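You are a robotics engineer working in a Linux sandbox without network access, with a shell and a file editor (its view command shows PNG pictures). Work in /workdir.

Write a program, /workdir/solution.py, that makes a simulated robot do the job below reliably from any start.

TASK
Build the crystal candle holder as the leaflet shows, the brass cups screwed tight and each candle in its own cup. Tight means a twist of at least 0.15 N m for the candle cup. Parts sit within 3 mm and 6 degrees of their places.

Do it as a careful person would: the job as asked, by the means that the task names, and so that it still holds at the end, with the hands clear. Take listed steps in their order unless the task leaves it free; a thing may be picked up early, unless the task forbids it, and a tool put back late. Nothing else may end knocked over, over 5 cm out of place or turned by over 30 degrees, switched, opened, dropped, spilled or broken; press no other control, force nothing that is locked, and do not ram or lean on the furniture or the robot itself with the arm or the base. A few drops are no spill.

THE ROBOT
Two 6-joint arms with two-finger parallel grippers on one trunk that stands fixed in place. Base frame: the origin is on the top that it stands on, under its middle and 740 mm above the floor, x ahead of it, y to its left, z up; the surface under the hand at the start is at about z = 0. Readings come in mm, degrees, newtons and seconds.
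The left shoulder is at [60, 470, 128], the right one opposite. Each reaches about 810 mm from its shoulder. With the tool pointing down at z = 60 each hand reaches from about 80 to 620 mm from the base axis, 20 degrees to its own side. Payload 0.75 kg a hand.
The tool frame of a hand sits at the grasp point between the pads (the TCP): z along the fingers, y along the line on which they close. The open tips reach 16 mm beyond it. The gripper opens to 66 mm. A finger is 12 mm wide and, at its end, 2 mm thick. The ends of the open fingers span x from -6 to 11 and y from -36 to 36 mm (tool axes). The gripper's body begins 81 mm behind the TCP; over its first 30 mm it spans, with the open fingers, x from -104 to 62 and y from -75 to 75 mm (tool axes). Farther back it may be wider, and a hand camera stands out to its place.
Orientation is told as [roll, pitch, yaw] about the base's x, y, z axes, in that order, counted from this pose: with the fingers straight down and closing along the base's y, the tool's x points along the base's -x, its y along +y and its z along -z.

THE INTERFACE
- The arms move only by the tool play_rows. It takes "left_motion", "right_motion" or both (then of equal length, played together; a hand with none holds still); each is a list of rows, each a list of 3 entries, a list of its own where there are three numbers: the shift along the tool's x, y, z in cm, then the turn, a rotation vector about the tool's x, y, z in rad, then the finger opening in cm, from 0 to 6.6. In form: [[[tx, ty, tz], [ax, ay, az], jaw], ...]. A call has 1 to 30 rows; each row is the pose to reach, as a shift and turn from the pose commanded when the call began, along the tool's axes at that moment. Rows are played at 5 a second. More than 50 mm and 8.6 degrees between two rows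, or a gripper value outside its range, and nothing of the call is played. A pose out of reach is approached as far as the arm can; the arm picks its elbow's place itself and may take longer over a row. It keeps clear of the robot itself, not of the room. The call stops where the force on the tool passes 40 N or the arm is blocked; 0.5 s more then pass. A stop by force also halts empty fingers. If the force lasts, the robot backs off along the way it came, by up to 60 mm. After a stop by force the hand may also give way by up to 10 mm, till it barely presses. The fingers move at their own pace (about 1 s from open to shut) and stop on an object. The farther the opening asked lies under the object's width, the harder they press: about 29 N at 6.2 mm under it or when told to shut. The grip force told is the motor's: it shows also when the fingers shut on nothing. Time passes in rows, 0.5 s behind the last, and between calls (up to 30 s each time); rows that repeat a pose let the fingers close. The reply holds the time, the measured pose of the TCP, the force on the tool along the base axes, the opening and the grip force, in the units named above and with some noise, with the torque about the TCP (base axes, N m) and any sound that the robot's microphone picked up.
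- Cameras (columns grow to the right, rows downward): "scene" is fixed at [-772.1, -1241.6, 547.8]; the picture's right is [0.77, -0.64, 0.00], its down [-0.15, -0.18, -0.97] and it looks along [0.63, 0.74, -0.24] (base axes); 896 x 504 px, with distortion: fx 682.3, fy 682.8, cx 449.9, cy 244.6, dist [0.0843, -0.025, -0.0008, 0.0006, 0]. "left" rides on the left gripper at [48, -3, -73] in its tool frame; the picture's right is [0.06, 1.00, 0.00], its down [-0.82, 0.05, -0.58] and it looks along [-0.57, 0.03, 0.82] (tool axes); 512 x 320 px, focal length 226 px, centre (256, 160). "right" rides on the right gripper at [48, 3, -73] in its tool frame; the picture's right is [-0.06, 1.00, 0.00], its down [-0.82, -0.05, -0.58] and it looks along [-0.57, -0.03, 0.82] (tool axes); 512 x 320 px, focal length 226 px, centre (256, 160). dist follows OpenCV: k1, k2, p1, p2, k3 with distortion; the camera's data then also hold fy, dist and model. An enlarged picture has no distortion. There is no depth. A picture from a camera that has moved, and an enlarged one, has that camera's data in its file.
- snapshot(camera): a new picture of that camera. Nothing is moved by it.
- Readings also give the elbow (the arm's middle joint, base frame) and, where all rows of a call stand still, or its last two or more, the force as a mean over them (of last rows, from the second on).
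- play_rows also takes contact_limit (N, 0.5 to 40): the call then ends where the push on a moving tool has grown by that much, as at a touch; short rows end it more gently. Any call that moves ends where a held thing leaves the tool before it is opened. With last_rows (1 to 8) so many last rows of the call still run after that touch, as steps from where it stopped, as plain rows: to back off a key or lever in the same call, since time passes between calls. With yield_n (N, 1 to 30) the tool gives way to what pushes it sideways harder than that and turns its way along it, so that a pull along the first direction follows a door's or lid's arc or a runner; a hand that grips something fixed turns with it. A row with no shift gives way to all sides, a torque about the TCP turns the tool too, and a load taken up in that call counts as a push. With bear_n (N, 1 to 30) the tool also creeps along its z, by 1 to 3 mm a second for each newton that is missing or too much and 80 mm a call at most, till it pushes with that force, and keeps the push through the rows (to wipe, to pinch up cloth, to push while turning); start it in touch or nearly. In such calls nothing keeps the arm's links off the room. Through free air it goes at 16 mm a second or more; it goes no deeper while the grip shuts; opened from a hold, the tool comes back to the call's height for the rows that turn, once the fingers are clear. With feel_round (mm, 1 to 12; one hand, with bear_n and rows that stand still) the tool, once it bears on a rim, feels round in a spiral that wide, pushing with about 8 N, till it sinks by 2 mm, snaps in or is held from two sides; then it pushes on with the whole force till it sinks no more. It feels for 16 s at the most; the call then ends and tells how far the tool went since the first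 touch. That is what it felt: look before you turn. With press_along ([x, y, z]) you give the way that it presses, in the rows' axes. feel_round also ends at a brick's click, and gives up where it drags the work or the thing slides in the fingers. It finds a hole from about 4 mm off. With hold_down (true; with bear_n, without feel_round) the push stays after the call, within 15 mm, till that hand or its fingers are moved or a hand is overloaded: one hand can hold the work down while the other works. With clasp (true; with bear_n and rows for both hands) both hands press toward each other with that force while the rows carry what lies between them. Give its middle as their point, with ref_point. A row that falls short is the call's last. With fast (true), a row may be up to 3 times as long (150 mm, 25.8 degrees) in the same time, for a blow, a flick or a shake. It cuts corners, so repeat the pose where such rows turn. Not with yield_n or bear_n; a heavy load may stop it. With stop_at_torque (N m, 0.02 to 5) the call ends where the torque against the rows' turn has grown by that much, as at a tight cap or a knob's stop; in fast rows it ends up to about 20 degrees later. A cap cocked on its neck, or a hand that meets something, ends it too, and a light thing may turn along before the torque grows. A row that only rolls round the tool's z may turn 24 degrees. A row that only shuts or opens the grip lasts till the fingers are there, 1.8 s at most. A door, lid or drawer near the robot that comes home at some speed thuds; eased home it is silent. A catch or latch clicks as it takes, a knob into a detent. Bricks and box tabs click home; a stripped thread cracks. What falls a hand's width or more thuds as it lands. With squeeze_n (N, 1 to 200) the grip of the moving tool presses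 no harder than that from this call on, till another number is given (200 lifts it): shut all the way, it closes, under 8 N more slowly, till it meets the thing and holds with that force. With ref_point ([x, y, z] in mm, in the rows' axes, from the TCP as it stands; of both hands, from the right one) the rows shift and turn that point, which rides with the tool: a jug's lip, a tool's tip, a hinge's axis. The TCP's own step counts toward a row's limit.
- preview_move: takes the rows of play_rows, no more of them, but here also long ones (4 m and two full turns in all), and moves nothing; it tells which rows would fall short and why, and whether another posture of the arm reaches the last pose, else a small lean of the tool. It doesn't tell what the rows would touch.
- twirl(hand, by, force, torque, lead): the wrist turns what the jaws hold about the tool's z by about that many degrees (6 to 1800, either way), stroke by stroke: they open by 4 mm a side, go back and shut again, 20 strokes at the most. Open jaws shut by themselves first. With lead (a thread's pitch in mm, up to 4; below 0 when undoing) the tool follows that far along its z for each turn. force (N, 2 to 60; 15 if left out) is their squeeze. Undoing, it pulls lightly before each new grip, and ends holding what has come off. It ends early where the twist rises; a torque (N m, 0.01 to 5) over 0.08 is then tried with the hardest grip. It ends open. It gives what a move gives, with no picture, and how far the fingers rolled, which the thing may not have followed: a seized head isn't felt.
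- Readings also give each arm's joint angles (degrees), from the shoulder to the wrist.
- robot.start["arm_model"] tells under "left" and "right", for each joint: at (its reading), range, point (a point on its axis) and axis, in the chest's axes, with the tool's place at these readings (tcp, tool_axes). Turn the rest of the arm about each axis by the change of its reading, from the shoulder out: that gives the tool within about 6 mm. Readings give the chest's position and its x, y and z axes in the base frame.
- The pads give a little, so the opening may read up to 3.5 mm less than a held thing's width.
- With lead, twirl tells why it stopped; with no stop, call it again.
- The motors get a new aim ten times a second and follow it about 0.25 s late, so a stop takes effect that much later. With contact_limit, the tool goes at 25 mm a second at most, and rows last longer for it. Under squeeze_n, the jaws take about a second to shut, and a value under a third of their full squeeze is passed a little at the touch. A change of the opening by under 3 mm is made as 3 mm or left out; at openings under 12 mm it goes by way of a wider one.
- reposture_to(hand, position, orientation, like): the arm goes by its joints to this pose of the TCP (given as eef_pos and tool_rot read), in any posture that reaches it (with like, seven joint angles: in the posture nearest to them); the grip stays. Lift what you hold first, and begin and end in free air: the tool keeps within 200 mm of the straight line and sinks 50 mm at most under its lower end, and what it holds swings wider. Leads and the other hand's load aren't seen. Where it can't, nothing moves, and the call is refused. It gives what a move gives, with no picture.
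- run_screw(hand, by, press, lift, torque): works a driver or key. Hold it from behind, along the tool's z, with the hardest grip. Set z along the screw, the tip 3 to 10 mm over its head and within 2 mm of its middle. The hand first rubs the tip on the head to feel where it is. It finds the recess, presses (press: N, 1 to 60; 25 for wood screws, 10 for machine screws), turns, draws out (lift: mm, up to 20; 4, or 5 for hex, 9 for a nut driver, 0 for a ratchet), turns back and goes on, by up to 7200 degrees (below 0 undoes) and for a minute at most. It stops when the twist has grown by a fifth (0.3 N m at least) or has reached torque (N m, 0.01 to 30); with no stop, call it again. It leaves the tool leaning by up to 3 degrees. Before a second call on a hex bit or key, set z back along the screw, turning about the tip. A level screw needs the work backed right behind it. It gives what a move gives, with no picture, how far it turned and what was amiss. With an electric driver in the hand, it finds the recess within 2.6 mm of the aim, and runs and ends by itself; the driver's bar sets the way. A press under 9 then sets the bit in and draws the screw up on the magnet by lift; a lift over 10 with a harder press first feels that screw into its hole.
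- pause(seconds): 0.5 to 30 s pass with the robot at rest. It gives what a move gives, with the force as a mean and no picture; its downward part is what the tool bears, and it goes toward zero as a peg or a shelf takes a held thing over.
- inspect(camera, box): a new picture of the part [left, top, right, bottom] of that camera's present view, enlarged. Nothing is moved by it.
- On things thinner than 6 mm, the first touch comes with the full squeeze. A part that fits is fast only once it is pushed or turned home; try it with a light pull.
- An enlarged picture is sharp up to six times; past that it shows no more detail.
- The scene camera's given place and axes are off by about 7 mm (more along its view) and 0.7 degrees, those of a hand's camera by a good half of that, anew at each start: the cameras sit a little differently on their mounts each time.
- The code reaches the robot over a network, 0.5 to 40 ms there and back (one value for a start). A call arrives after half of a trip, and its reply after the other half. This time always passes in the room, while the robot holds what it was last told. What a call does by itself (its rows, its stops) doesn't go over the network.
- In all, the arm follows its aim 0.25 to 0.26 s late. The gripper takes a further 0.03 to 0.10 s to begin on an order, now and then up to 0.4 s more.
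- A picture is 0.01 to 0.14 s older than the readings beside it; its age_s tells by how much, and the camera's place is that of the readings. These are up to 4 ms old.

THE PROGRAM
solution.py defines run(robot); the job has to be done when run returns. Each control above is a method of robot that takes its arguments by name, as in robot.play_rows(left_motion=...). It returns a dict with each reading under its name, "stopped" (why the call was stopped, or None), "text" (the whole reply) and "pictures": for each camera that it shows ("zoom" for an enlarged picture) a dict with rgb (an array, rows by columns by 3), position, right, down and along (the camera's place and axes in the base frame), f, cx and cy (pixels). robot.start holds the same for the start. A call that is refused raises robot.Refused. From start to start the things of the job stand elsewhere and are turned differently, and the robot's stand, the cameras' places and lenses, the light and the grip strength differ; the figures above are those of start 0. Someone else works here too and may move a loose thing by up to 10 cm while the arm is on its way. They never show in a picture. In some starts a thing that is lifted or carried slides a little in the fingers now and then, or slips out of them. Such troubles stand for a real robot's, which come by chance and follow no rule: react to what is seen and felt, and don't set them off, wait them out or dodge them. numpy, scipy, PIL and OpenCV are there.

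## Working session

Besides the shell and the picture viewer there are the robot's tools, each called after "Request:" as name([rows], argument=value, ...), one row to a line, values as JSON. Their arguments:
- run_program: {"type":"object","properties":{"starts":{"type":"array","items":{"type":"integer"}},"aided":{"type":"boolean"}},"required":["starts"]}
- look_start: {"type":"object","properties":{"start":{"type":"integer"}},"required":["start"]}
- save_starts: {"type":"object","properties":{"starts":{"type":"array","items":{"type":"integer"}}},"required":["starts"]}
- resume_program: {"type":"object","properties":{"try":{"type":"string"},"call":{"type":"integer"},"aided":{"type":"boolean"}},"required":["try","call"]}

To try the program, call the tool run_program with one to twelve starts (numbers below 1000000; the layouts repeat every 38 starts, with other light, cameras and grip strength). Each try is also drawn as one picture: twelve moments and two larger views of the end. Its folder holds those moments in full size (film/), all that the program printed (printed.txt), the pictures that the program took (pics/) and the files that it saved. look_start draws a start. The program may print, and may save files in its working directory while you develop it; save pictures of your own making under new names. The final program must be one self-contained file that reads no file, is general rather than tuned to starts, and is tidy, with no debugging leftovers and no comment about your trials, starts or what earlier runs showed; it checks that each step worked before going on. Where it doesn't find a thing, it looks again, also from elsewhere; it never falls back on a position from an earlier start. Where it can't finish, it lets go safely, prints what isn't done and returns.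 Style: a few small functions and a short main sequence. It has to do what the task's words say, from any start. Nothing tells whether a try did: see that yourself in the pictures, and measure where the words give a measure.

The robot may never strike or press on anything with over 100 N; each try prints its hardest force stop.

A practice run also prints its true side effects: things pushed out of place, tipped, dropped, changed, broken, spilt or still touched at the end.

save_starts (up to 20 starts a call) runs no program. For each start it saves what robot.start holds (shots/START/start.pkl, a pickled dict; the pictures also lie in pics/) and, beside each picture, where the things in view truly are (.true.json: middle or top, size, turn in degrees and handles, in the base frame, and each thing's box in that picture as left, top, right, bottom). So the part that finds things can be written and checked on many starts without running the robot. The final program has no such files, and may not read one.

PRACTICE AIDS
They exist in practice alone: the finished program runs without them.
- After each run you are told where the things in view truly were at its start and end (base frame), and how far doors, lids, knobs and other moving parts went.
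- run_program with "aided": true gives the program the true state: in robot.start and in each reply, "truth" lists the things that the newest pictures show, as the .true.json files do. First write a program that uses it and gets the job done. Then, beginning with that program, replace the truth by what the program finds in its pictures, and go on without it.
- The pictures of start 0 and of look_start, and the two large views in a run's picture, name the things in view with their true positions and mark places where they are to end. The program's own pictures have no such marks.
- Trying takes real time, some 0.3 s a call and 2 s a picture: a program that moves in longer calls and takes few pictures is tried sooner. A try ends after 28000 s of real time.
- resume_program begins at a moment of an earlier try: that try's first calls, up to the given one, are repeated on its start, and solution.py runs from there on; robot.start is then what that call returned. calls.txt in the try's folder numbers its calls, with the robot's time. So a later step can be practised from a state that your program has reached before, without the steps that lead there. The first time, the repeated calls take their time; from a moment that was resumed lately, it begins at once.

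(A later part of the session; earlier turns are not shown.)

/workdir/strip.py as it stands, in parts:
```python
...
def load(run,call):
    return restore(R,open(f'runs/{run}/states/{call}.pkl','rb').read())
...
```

Request:
run_program(starts=[339,340,341,342,343,344], aided=false)

```text
start 339: the program ran to its end; ended at 1451 s after 1175 calls; force stops 0; side effects: none; picture: runs/055_start339/film.png
truly, at the start (base frame, mm): crystal ball middle [126.0, 272.0, 19.0], turned -105.0 degrees; spool spacer middle [139.0, 352.0, 7.0], turned 109.0 degrees; crystal ball middle [115.0, 86.0, 19.0], turned -18.0 degrees; drip dish middle [156.0, -240.0, 7.0], turned -43.0 degrees; green candle middle [270.0, -7.0, 59.0], turned -90.0 degrees; crystal ball middle [522.0, 465.0, 19.0], turned 27.0 degrees; spool spacer middle [273.0, 264.0, 16.0], turned 116.0 degrees; crystal ball middle [435.0, 454.0, 19.0], turned -144.0 degrees; spool spacer middle [504.0, 355.0, 12.0], turned 75.0 degrees; crystal ball middle [341.0, 362.0, 28.0], turned 4.0 degrees; drip dish middle [152.0, -109.0, 7.0], turned -141.0 degrees; cream candle middle [270.0, -52.0, 59.0], turned -90.0 degrees; crystal ball middle [446.0, 315.0, 28.0], turned 99.0 degrees; drip dish middle [366.0, -207.0, 16.0], turned 100.0 degrees; pink candle middle [270.0, 38.0, 59.0], turned -90.0 degrees; candle cup middle [296.0, -113.0, 26.0], turned 11.0 degrees
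truly, at the end (base frame, mm): crystal ball middle [400.0, 74.0, 166.0], turned -120.0 degrees; spool spacer middle [400.0, 74.0, 140.0], turned -14.0 degrees; crystal ball middle [400.0, -25.0, 62.0], turned -15.0 degrees; drip dish middle [400.0, 175.0, 140.0], turned 28.0 degrees; green candle middle [400.0, 175.0, 201.0], turned 10.0 degrees; crystal ball middle [401.0, 175.0, 62.0], turned -99.0 degrees; spool spacer middle [400.0, 175.0, 88.0], turned 141.0 degrees; crystal ball middle [401.0, 175.0, 114.0], turned -158.0 degrees; spool spacer middle [400.0, 75.0, 88.0], turned 73.0 degrees; crystal ball middle [400.0, 74.0, 62.0], turned 73.0 degrees; drip dish middle [400.0, 75.0, 192.0], turned -11.0 degrees; cream candle middle [400.0, 75.0, 253.0], turned -99.0 degrees; crystal ball middle [400.0, 75.0, 114.0], turned 56.0 degrees; drip dish middle [399.0, -26.0, 88.0], turned -74.0 degrees; pink candle middle [399.0, -26.0, 149.0], turned -90.0 degrees; candle cup middle [400.0, 75.0, 210.0], turned -15.0 degrees

start 340: the program ran to its end; ended at 2590 s after 2347 calls; force stops 0; side effects: none; picture: runs/055_start340/film.png
truly, at the start (base frame, mm): crystal ball middle [391.0, 278.0, 28.0], turned 47.0 degrees; spool spacer middle [274.0, 333.0, 16.0], turned 89.0 degrees; crystal ball middle [280.0, 280.0, 28.0], turned -90.0 degrees; green candle middle [270.0, -7.0, 59.0], turned -90.0 degrees; crystal ball middle [219.0, 449.0, 19.0], turned -115.0 degrees; spool spacer middle [149.0, 260.0, 7.0], turned 123.0 degrees; crystal ball middle [348.0, 426.0, 19.0], turned 36.0 degrees; spool spacer middle [477.0, 56.0, 16.0], turned -105.0 degrees; crystal ball middle [473.0, 366.0, 28.0], turned -90.0 degrees;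 drip dish middle [365.0, -130.0, 16.0], turned -90.0 degrees; cream candle middle [270.0, -52.0, 59.0], turned -90.0 degrees; crystal ball middle [159.0, 153.0, 19.0], turned 141.0 degrees; drip dish middle [450.0, -130.0, 16.0], turned -90.0 degrees; pink candle middle [270.0, 38.0, 59.0], turned -90.0 degrees; candle cup middle [314.0, -201.0, 26.0], turned -165.0 degrees; candle cup middle [562.0, -201.0, 17.0], turned -2.0 degrees
truly, at the end (base frame, mm): crystal ball middle [399.0, -24.0, 62.0], turned 156.0 degrees; spool spacer middle [400.0, 76.0, 88.0], turned 79.0 degrees; crystal ball middle [400.0, 176.0, 62.0], turned -30.0 degrees; drip dish middle [400.0, 75.0, 192.0], turned 61.0 degrees; green candle middle [400.0, 176.0, 201.0], turned 10.0 degrees; crystal ball middle [399.0, 76.0, 166.0], turned 20.0 degrees; crystal ball middle [400.0, 176.0, 114.0], turned -38.0 degrees; spool spacer middle [399.0, 76.0, 140.0], turned 29.0 degrees; crystal ball middle [400.0, 75.0, 62.0], turned 0.0 degrees; drip dish middle [400.0, 176.0, 140.0], turned -25.0 degrees; crystal ball middle [400.0, 76.0, 114.0], turned 161.0 degrees; drip dish middle [400.0, -25.0, 88.0], turned -60.0 degrees; pink candle middle [399.0, -24.0, 149.0], turned -90.0 degrees; candle cup middle [400.0, -24.0, 106.0], turned -82.0 degrees; candle cup middle [400.0, 76.0, 210.0], turned 1.0 degrees; candle cup middle [400.0, 176.0, 158.0], turned 27.0 degrees
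the spool sits badly in the hand
the candle does not go on
the candle does not go on
the candle does not go on
the candle does not go on

start 341: the program ran to its end; ended at 1439 s after 1120 calls; force stops 0; side effects: none; picture: runs/055_start341/film.png
truly, at the start (base frame, mm): crystal ball middle [272.0, 423.0, 19.0], turned 54.0 degrees; spool spacer middle [273.0, 7.0, 16.0], turned -153.0 degrees; crystal ball middle [245.0, 190.0, 28.0], turned -5.0 degrees; drip dish middle [214.0, -243.0, 16.0], turned 119.0 degrees; green candle middle [220.0, -57.0, 59.0], turned -90.0 degrees; crystal ball middle [177.0, 126.0, 28.0], turned -8.0 degrees; spool spacer middle [530.0, 270.0, 7.0], turned 115.0 degrees; crystal ball middle [558.0, 333.0, 19.0], turned 107.0 degrees; spool spacer middle [378.0, 394.0, 7.0], turned 5.0 degrees; crystal ball middle [77.0, 202.0, 19.0], turned -57.0 degrees; drip dish middle [124.0, -108.0, 7.0], turned 14.0 degrees; cream candle middle [220.0, -102.0, 59.0], turned -90.0 degrees; crystal ball middle [352.0, 289.0, 28.0], turned -77.0 degrees; drip dish middle [476.0, -246.0, 7.0], turned -175.0 degrees; pink candle middle [220.0, -12.0, 59.0], turned -90.0 degrees; candle cup middle [132.0, -273.0, 17.0], turned 173.0 degrees
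truly, at the end (base frame, mm): crystal ball middle [350.0, 26.0, 114.0], turned -36.0 degrees; spool spacer middle [351.0, 26.0, 140.0], turned 177.0 degrees; crystal ball middle [350.0, 26.0, 166.0], turned -20.0 degrees; drip dish middle [351.0, 25.0, 192.0], turned 28.0 degrees; green candle middle [350.0, 125.0, 201.0], turned 10.0 degrees; crystal ball middle [350.0, 125.0, 62.0], turned -23.0 degrees; spool spacer middle [351.0, 126.0, 88.0], turned 100.0 degrees; crystal ball middle [350.0, 26.0, 62.0], turned 147.0 degrees; spool spacer middle [350.0, 26.0, 88.0], turned 158.0 degrees; crystal ball middle [350.0, -74.0, 62.0], turned -16.0 degrees; drip dish middle [350.0, 126.0, 140.0], turned 54.0 degrees; cream candle middle [350.0, 26.0, 253.0], turned 15.0 degrees; crystal ball middle [350.0, 126.0, 114.0], turned -92.0 degrees; drip dish middle [351.0, -74.0, 88.0], turned -45.0 degrees; pink candle middle [350.0, -74.0, 149.0], turned 165.0 degrees; candle cup middle [350.0, 26.0, 210.0], turned -120.0 degrees

start 342: the program ran to its end; ended at 1620 s after 1419 calls; force stops 0; side effects: none; picture: runs/055_start342/film.png
truly, at the start (base frame, mm): crystal ball middle [378.0, 244.0, 28.0], turned 121.0 degrees; spool spacer middle [167.0, 204.0, 12.0], turned -165.0 degrees; crystal ball middle [91.0, 61.0, 19.0], turned -144.0 degrees; drip dish middle [273.0, -185.0, 16.0], turned -32.0 degrees; green candle middle [220.0, -57.0, 59.0], turned -90.0 degrees; crystal ball middle [236.0, 424.0, 19.0], turned -102.0 degrees; spool spacer middle [207.0, 141.0, 16.0], turned -25.0 degrees; crystal ball middle [109.0, 229.0, 19.0], turned 178.0 degrees; spool spacer middle [363.0, 337.0, 16.0], turned 49.0 degrees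; crystal ball middle [87.0, 342.0, 19.0], turned -40.0 degrees; drip dish middle [256.0, -278.0, 16.0], turned 173.0 degrees; cream candle middle [220.0, -102.0, 59.0], turned -90.0 degrees; crystal ball middle [433.0, 376.0, 19.0], turned -125.0 degrees; drip dish middle [359.0, -174.0, 16.0], turned -83.0 degrees; pink candle middle [220.0, -12.0, 59.0], turned -90.0 degrees; candle cup middle [104.0, -140.0, 17.0], turned -51.0 degrees
truly, at the end (base frame, mm): crystal ball middle [350.0, 126.0, 62.0], turned -125.0 degrees; spool spacer middle [350.0, 26.0, 88.0], turned 29.0 degrees; crystal ball middle [351.0, -74.0, 62.0], turned 53.0 degrees; drip dish middle [351.0, 126.0, 140.0], turned -42.0 degrees; green candle middle [350.0, 126.0, 201.0], turned 10.0 degrees; crystal ball middle [350.0, 26.0, 114.0], turned 158.0 degrees; spool spacer middle [350.0, 25.0, 140.0], turned -139.0 degrees; crystal ball middle [350.0, 126.0, 114.0], turned 162.0 degrees; spool spacer middle [351.0, 126.0, 88.0], turned -27.0 degrees; crystal ball middle [350.0, 26.0, 166.0], turned -160.0 degrees; drip dish middle [351.0, 26.0, 192.0], turned -52.0 degrees; cream candle middle [350.0, 25.0, 253.0], turned 14.0 degrees; crystal ball middle [350.0, 25.0, 62.0], turned -106.0 degrees; drip dish middle [351.0, -74.0, 88.0], turned 151.0 degrees; pink candle middle [351.0, -74.0, 149.0], turned 165.0 degrees; candle cup middle [351.0, -75.0, 106.0], turned 77.0 degrees
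the spool sits badly in the hand

start 343: the program ran to its end; ended at 1475 s after 1180 calls; force stops 0; side effects: none; picture: runs/055_start343/film.png
truly, at the start (base frame, mm): crystal ball middle [55.0, 173.0, 19.0], turned 112.0 degrees; spool spacer middle [271.0, 75.0, 16.0], turned 57.0 degrees; crystal ball middle [206.0, 282.0, 28.0], turned -75.0 degrees; drip dish middle [306.0, -297.0, 13.0], turned -178.0 degrees; green candle middle [220.0, -57.0, 59.0], turned -90.0 degrees; crystal ball middle [374.0, 390.0, 19.0], turned 140.0 degrees; spool spacer middle [333.0, -160.0, 16.0], turned -48.0 degrees; crystal ball middle [290.0, 266.0, 28.0], turned -46.0 degrees; spool spacer middle [247.0, 174.0, 16.0], turned -108.0 degrees; crystal ball middle [116.0, 318.0, 19.0], turned 21.0 degrees; drip dish middle [26.0, -127.0, 7.0], turned 124.0 degrees; cream candle middle [220.0, -102.0, 59.0], turned -90.0 degrees; crystal ball middle [512.0, 297.0, 19.0], turned 0.0 degrees; drip dish middle [441.0, -340.0, 7.0], turned 143.0 degrees; pink candle middle [220.0, -12.0, 59.0], turned -90.0 degrees; candle cup middle [274.0, -182.0, 26.0], turned 113.0 degrees
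truly, at the end (base frame, mm): crystal ball middle [352.0, 123.0, 62.0], turned 87.0 degrees; crystal ball middle [351.0, -76.0, 62.0], turned -95.0 degrees; green candle middle [352.0, 124.0, 201.0], turned 10.0 degrees; crystal ball middle [352.0, 124.0, 114.0], turned 122.0 degrees; crystal ball middle [352.0, 24.0, 62.0], turned 19.0 degrees; spool spacer middle [352.0, 123.0, 88.0], turned 41.0 degrees; drip dish middle [351.0, 124.0, 140.0], turned -91.0 degrees; crystal ball middle [351.0, 24.0, 114.0], turned 39.0 degrees; drip dish middle [351.0, -75.0, 88.0], turned 158.0 degrees; pink candle middle [352.0, -76.0, 149.0], turned 165.0 degrees; candle cup middle [351.0, -76.0, 106.0], turned -119.0 degrees; candle cup middle [352.0, 124.0, 158.0], turned -43.0 degrees

start 344: the program ran to its end; ended at 2735 s after 2946 calls; force stops 1, the hardest at 55 N; side effects: none; picture: runs/055_start344/film.png
truly, at the start (base frame, mm): crystal ball middle [104.0, 321.0, 19.0], turned -178.0 degrees; spool spacer middle [276.0, 341.0, 16.0], turned 63.0 degrees; crystal ball middle [467.0, 441.0, 19.0], turned -48.0 degrees; drip dish middle [317.0, -215.0, 16.0], turned -124.0 degrees; green candle middle [220.0, -7.0, 59.0], turned -90.0 degrees; crystal ball middle [287.0, 470.0, 19.0], turned 86.0 degrees; spool spacer middle [84.0, 97.0, 7.0], turned 39.0 degrees; crystal ball middle [388.0, 274.0, 28.0], turned -167.0 degrees; spool spacer middle [257.0, 106.0, 16.0], turned 115.0 degrees; crystal ball middle [390.0, 355.0, 28.0], turned -90.0 degrees; drip dish middle [116.0, -66.0, 7.0], turned 55.0 degrees; cream candle middle [220.0, -52.0, 59.0], turned -90.0 degrees; crystal ball middle [508.0, 341.0, 19.0], turned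 173.0 degrees; drip dish middle [400.0, -130.0, 16.0], turned -90.0 degrees; pink candle middle [220.0, 38.0, 59.0], turned -90.0 degrees; candle cup middle [235.0, -127.0, 26.0], turned -60.0 degrees
truly, at the end (base frame, mm): crystal ball middle [352.0, 74.0, 166.0], turned 107.0 degrees; spool spacer middle [352.0, 74.0, 88.0], turned -162.0 degrees; crystal ball middle [352.0, 174.0, 62.0], turned 24.0 degrees; drip dish middle [351.0, -26.0, 88.0], turned -170.0 degrees; green candle middle [221.0, -7.0, 59.0], turned -90.0 degrees; crystal ball middle [352.0, 174.0, 114.0], turned 70.0 degrees; crystal ball middle [351.0, -26.0, 62.0], turned 133.0 degrees; spool spacer middle [352.0, 74.0, 140.0], turned 90.0 degrees; crystal ball middle [352.0, 74.0, 62.0], turned -45.0 degrees; drip dish middle [352.0, 74.0, 192.0], turned -91.0 degrees; cream candle middle [220.0, -52.0, 59.0], turned -90.0 degrees; crystal ball middle [352.0, 74.0, 114.0], turned -124.0 degrees; drip dish middle [352.0, 174.0, 140.0], turned -83.0 degrees; pink candle middle [221.0, 38.0, 59.0], turned -90.0 degrees; candle cup middle [210.0, -102.0, 24.0], turned -126.0 degrees; candle cup middle [352.0, 174.0, 158.0], turned -171.0 degrees
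a ball is not where it was seen
the left arm was stopped: stopped in row 4 (left hand): the force on the tool passed its limit at 55 N (the readings are from after the stop); the commanded pose is now the measured one
the right arm was stopped: stopped in row 6 (right hand): the held thing left the tool; the commanded pose is now the measured one
no cup is within reach
no cup is within reach
no cup is within reach
no cup is within reach
no cup is within reach
no cup is within reach
no cup is within reach
no cup is within reach
the cup could not be put on the tall rod
Not done: cup on the tall rod, candle on the short rod, candle on the medium rod, candle on the tall rod
```

```bash
cd /workdir; cmp solution.py final.py && echo same; ls runs/055_start340/film runs/055_start344/film | tr '\n' ' '
```

```text
same
runs/055_start340/film: 00_0s.png 01_38s.png 02_118s.png 03_233s.png 04_379s.png 05_604s.png 06_950s.png 07_1298s.png 08_1603s.png 09_1875s.png 10_2314s.png 11_2590s.png  runs/055_start344/film: 00_0s.png 01_55s.png 02_139s.png 03_251s.png 04_398s.png 05_665s.png 06_921s.png 07_1194s.png 08_1472s.png 09_1830s.png 10_2249s.png 11_2735s.png 
```

View /workdir/runs/055_start344/film.png

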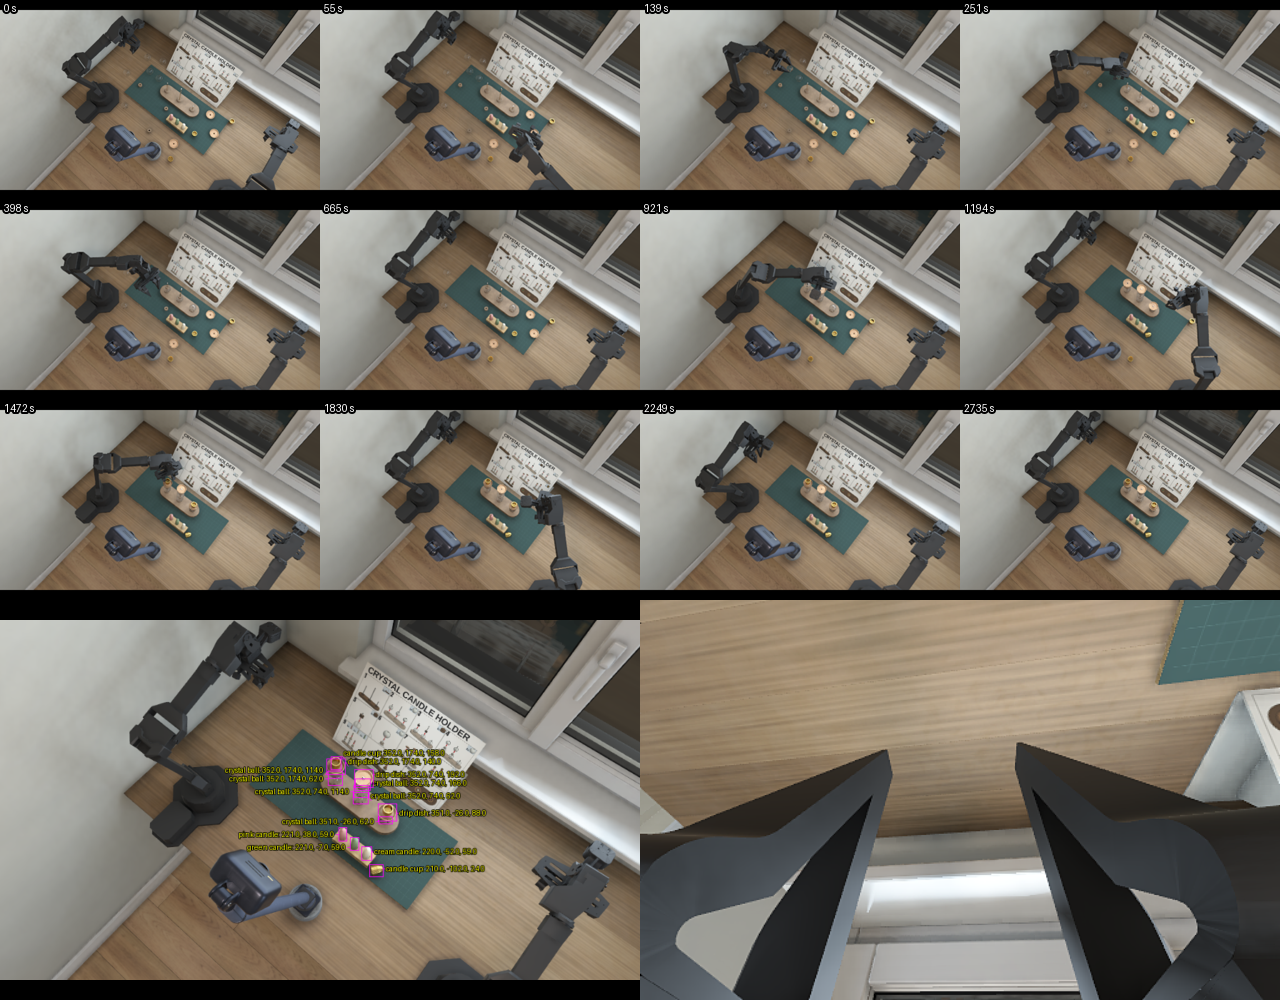

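View /workdir/runs/055_start340/film.png

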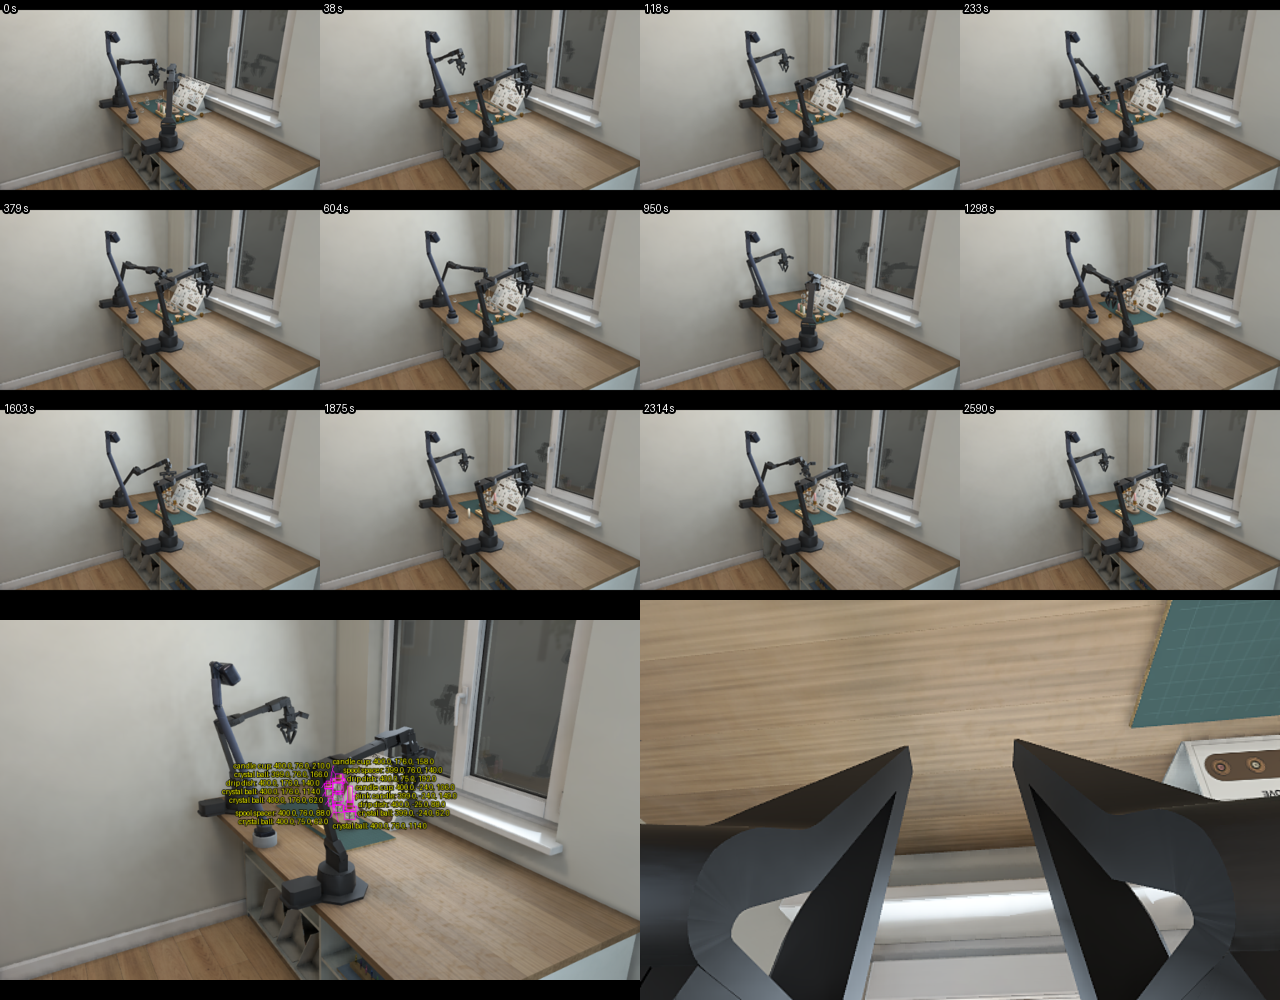

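View /workdir/runs/055_start343/film.png

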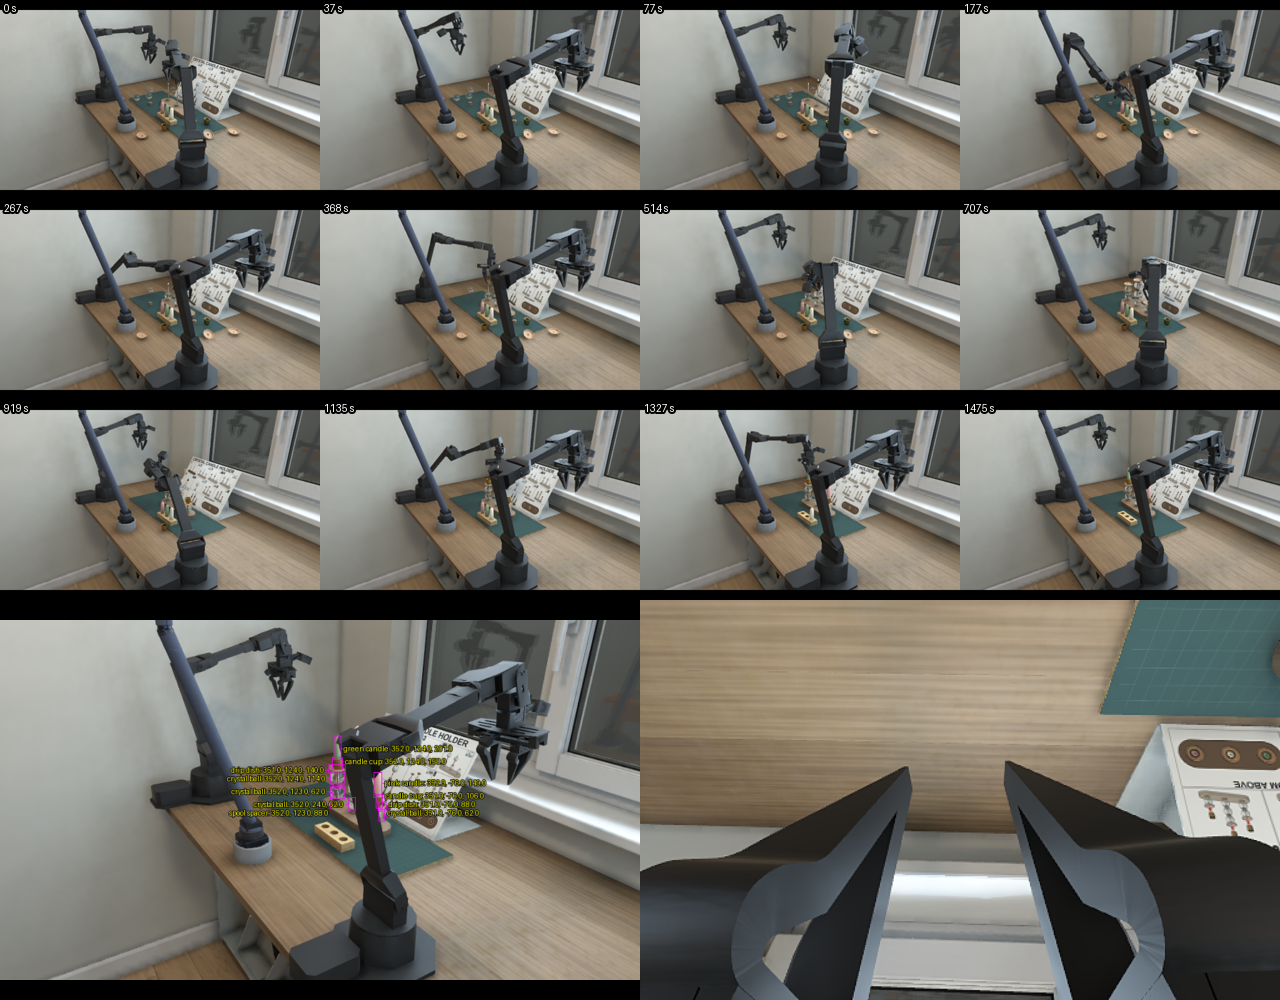

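```bash
cd /workdir; cat > t24.py <<'E'
import os,json,itertools,numpy as np,cv2
def groups(run):
    d=f'runs/{run}/pics/'
    fs=sorted((f for f in os.listdir(d) if f.endswith('zoom.json')),key=lambda f:int(f.split('_')[0]))
    J=[(d+f[:-5]+'.png',json.load(open(d+f)),int(f.split('_')[0])) for f in fs]
    G=[]
    for e in J:
        if G and e[2]-G[-1][-1][2]==1: G[-1].append(e)
        else: G.append([e])
    return G
def whole(g):
    t=[cv2.imread(e[0]) for e in g]
    return np.hstack([np.vstack(t[i:i+2]) for i in (0,2,4)])
rows=[]
for run in ('055_start340','055_start343'):
    G=[g for g in groups(run) if len(g)==6][-20:]
    print(run,[g[0][2] for g in G])
    ims=[cv2.resize(whole(G[i]),(900,375),interpolation=cv2.INTER_AREA) for i in (9,19)]
    cv2.putText(ims[0],run,(5,20),0,.7,(0,0,255),2); rows.append(np.hstack(ims))
cv2.imwrite('v/m.png',np.vstack(rows))
G=groups('055_start344'); seq=''.join('S' if len(g)==6 else '.' for g in G); print(seq[:260])
import re
runs=[m.start() for m in re.finditer(r'\.S{8,}',seq)]; print([G[i][0][2] for i in runs])
out=[]
for i in runs[1:3]:
    r=[]
    for g in G[i-3:i+1]:
        im=cv2.resize(cv2.imread(g[0][0]),(400,250)); cv2.putText(im,f"{g[0][2]} {np.round(g[0][1]['position'])}",(3,16),0,.5,(0,0,255),1); r.append(im)
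    out.append(np.hstack(r))
cv2.imwrite('v/n.png',np.vstack(out))
E
timeout 100 python t24.py
```

```text
055_start340 [2225, 2234, 2243, 2252, 2261, 2270, 2279, 2288, 2297, 2306, 2317, 2326, 2335, 2344, 2353, 2362, 2371, 2380, 2390, 2399]
055_start343 [1056, 1065, 1074, 1084, 1093, 1102, 1111, 1120, 1129, 1138, 1149, 1158, 1167, 1176, 1185, 1194, 1203, 1212, 1221, 1230]
SSSSSSSSSSSSSSSSSS.....................SSSSSSSSSSSSSSSSSSSS..SSSSSSSSSSSSSSSSSSSS..................................SSSSSSSSSSSSSSSSSSSS............SSSSSSSSSSSSSSSSSSSSSSSSSSSSSSSSSSSSSSSSSSSSSSSSSSSSSSSSSSSSSSSSSSSSSSSSSSSSSSSSSSSSSSSSSSSSSSSSSSSSSSSSSSSSSSSSS
[362, 568, 1063, 1464]
```

View /workdir/v/m.png

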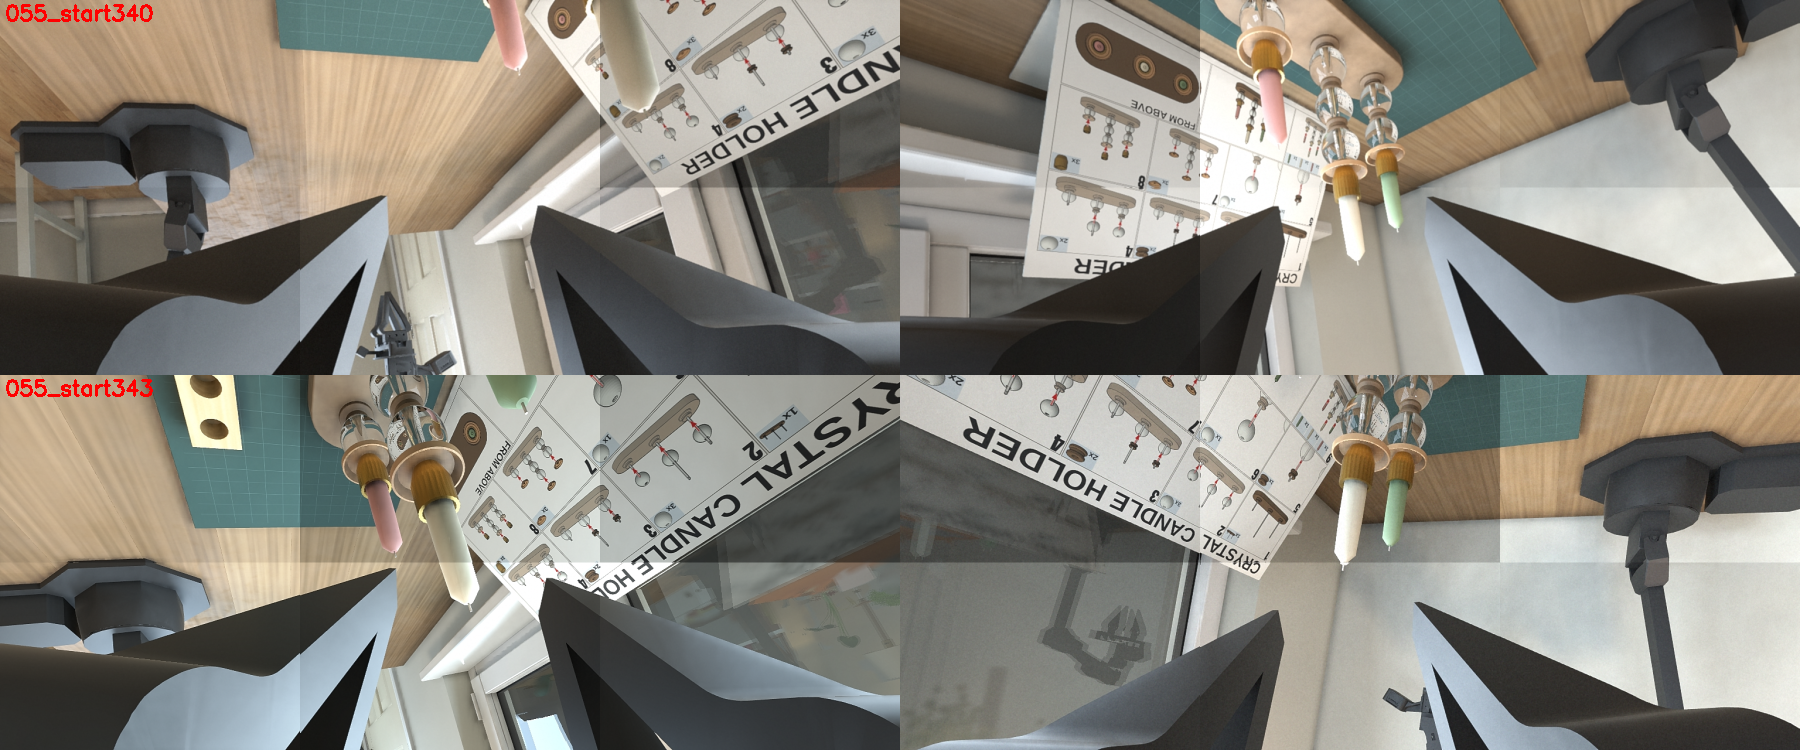

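View /workdir/v/n.png

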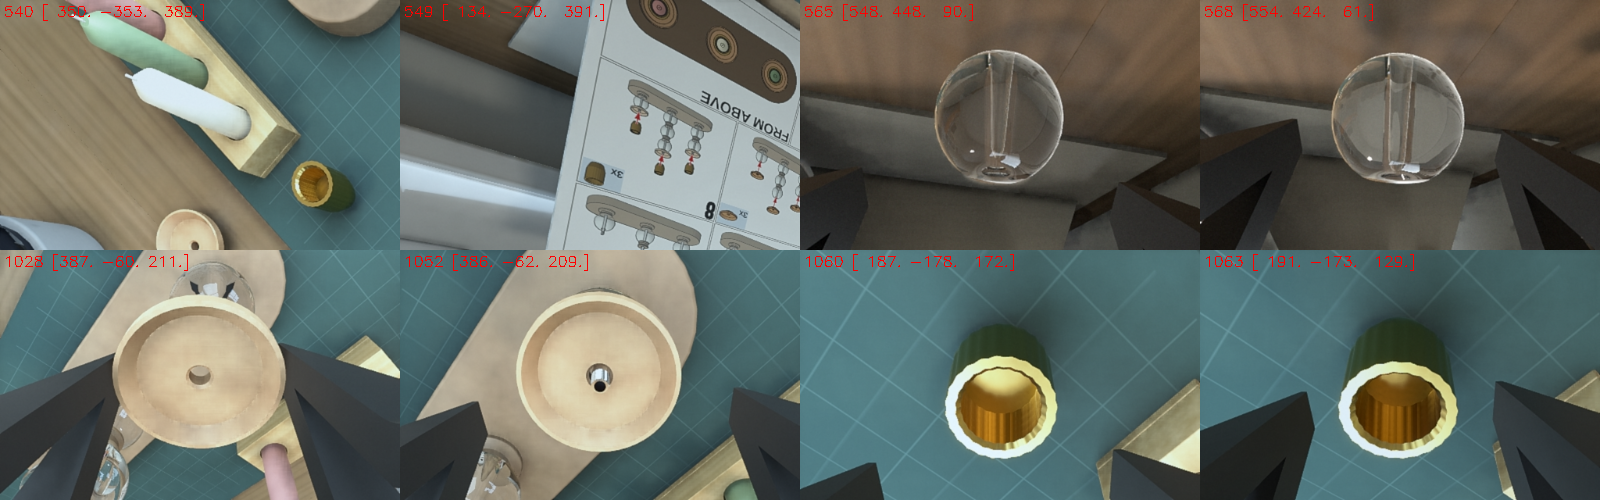

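```bash
cd /workdir; for d in runs/054_* runs/055_*; do cmp -s solution.py $d/solution.py && echo -n "same "; done; echo; grep -c "left the tool" runs/05[45]_*/printed.txt | grep -v ":0"; grep -l "Not done" runs/05[45]_*/printed.txt; grep -n "open(\|pickle\|truth" solution.py
```

```text
same same same same same same same same same same same same 
runs/054_start333/printed.txt:2
runs/054_start335/printed.txt:1
runs/054_start338/printed.txt:1
runs/055_start344/printed.txt:1
runs/054_start338/printed.txt
runs/055_start344/printed.txt
```

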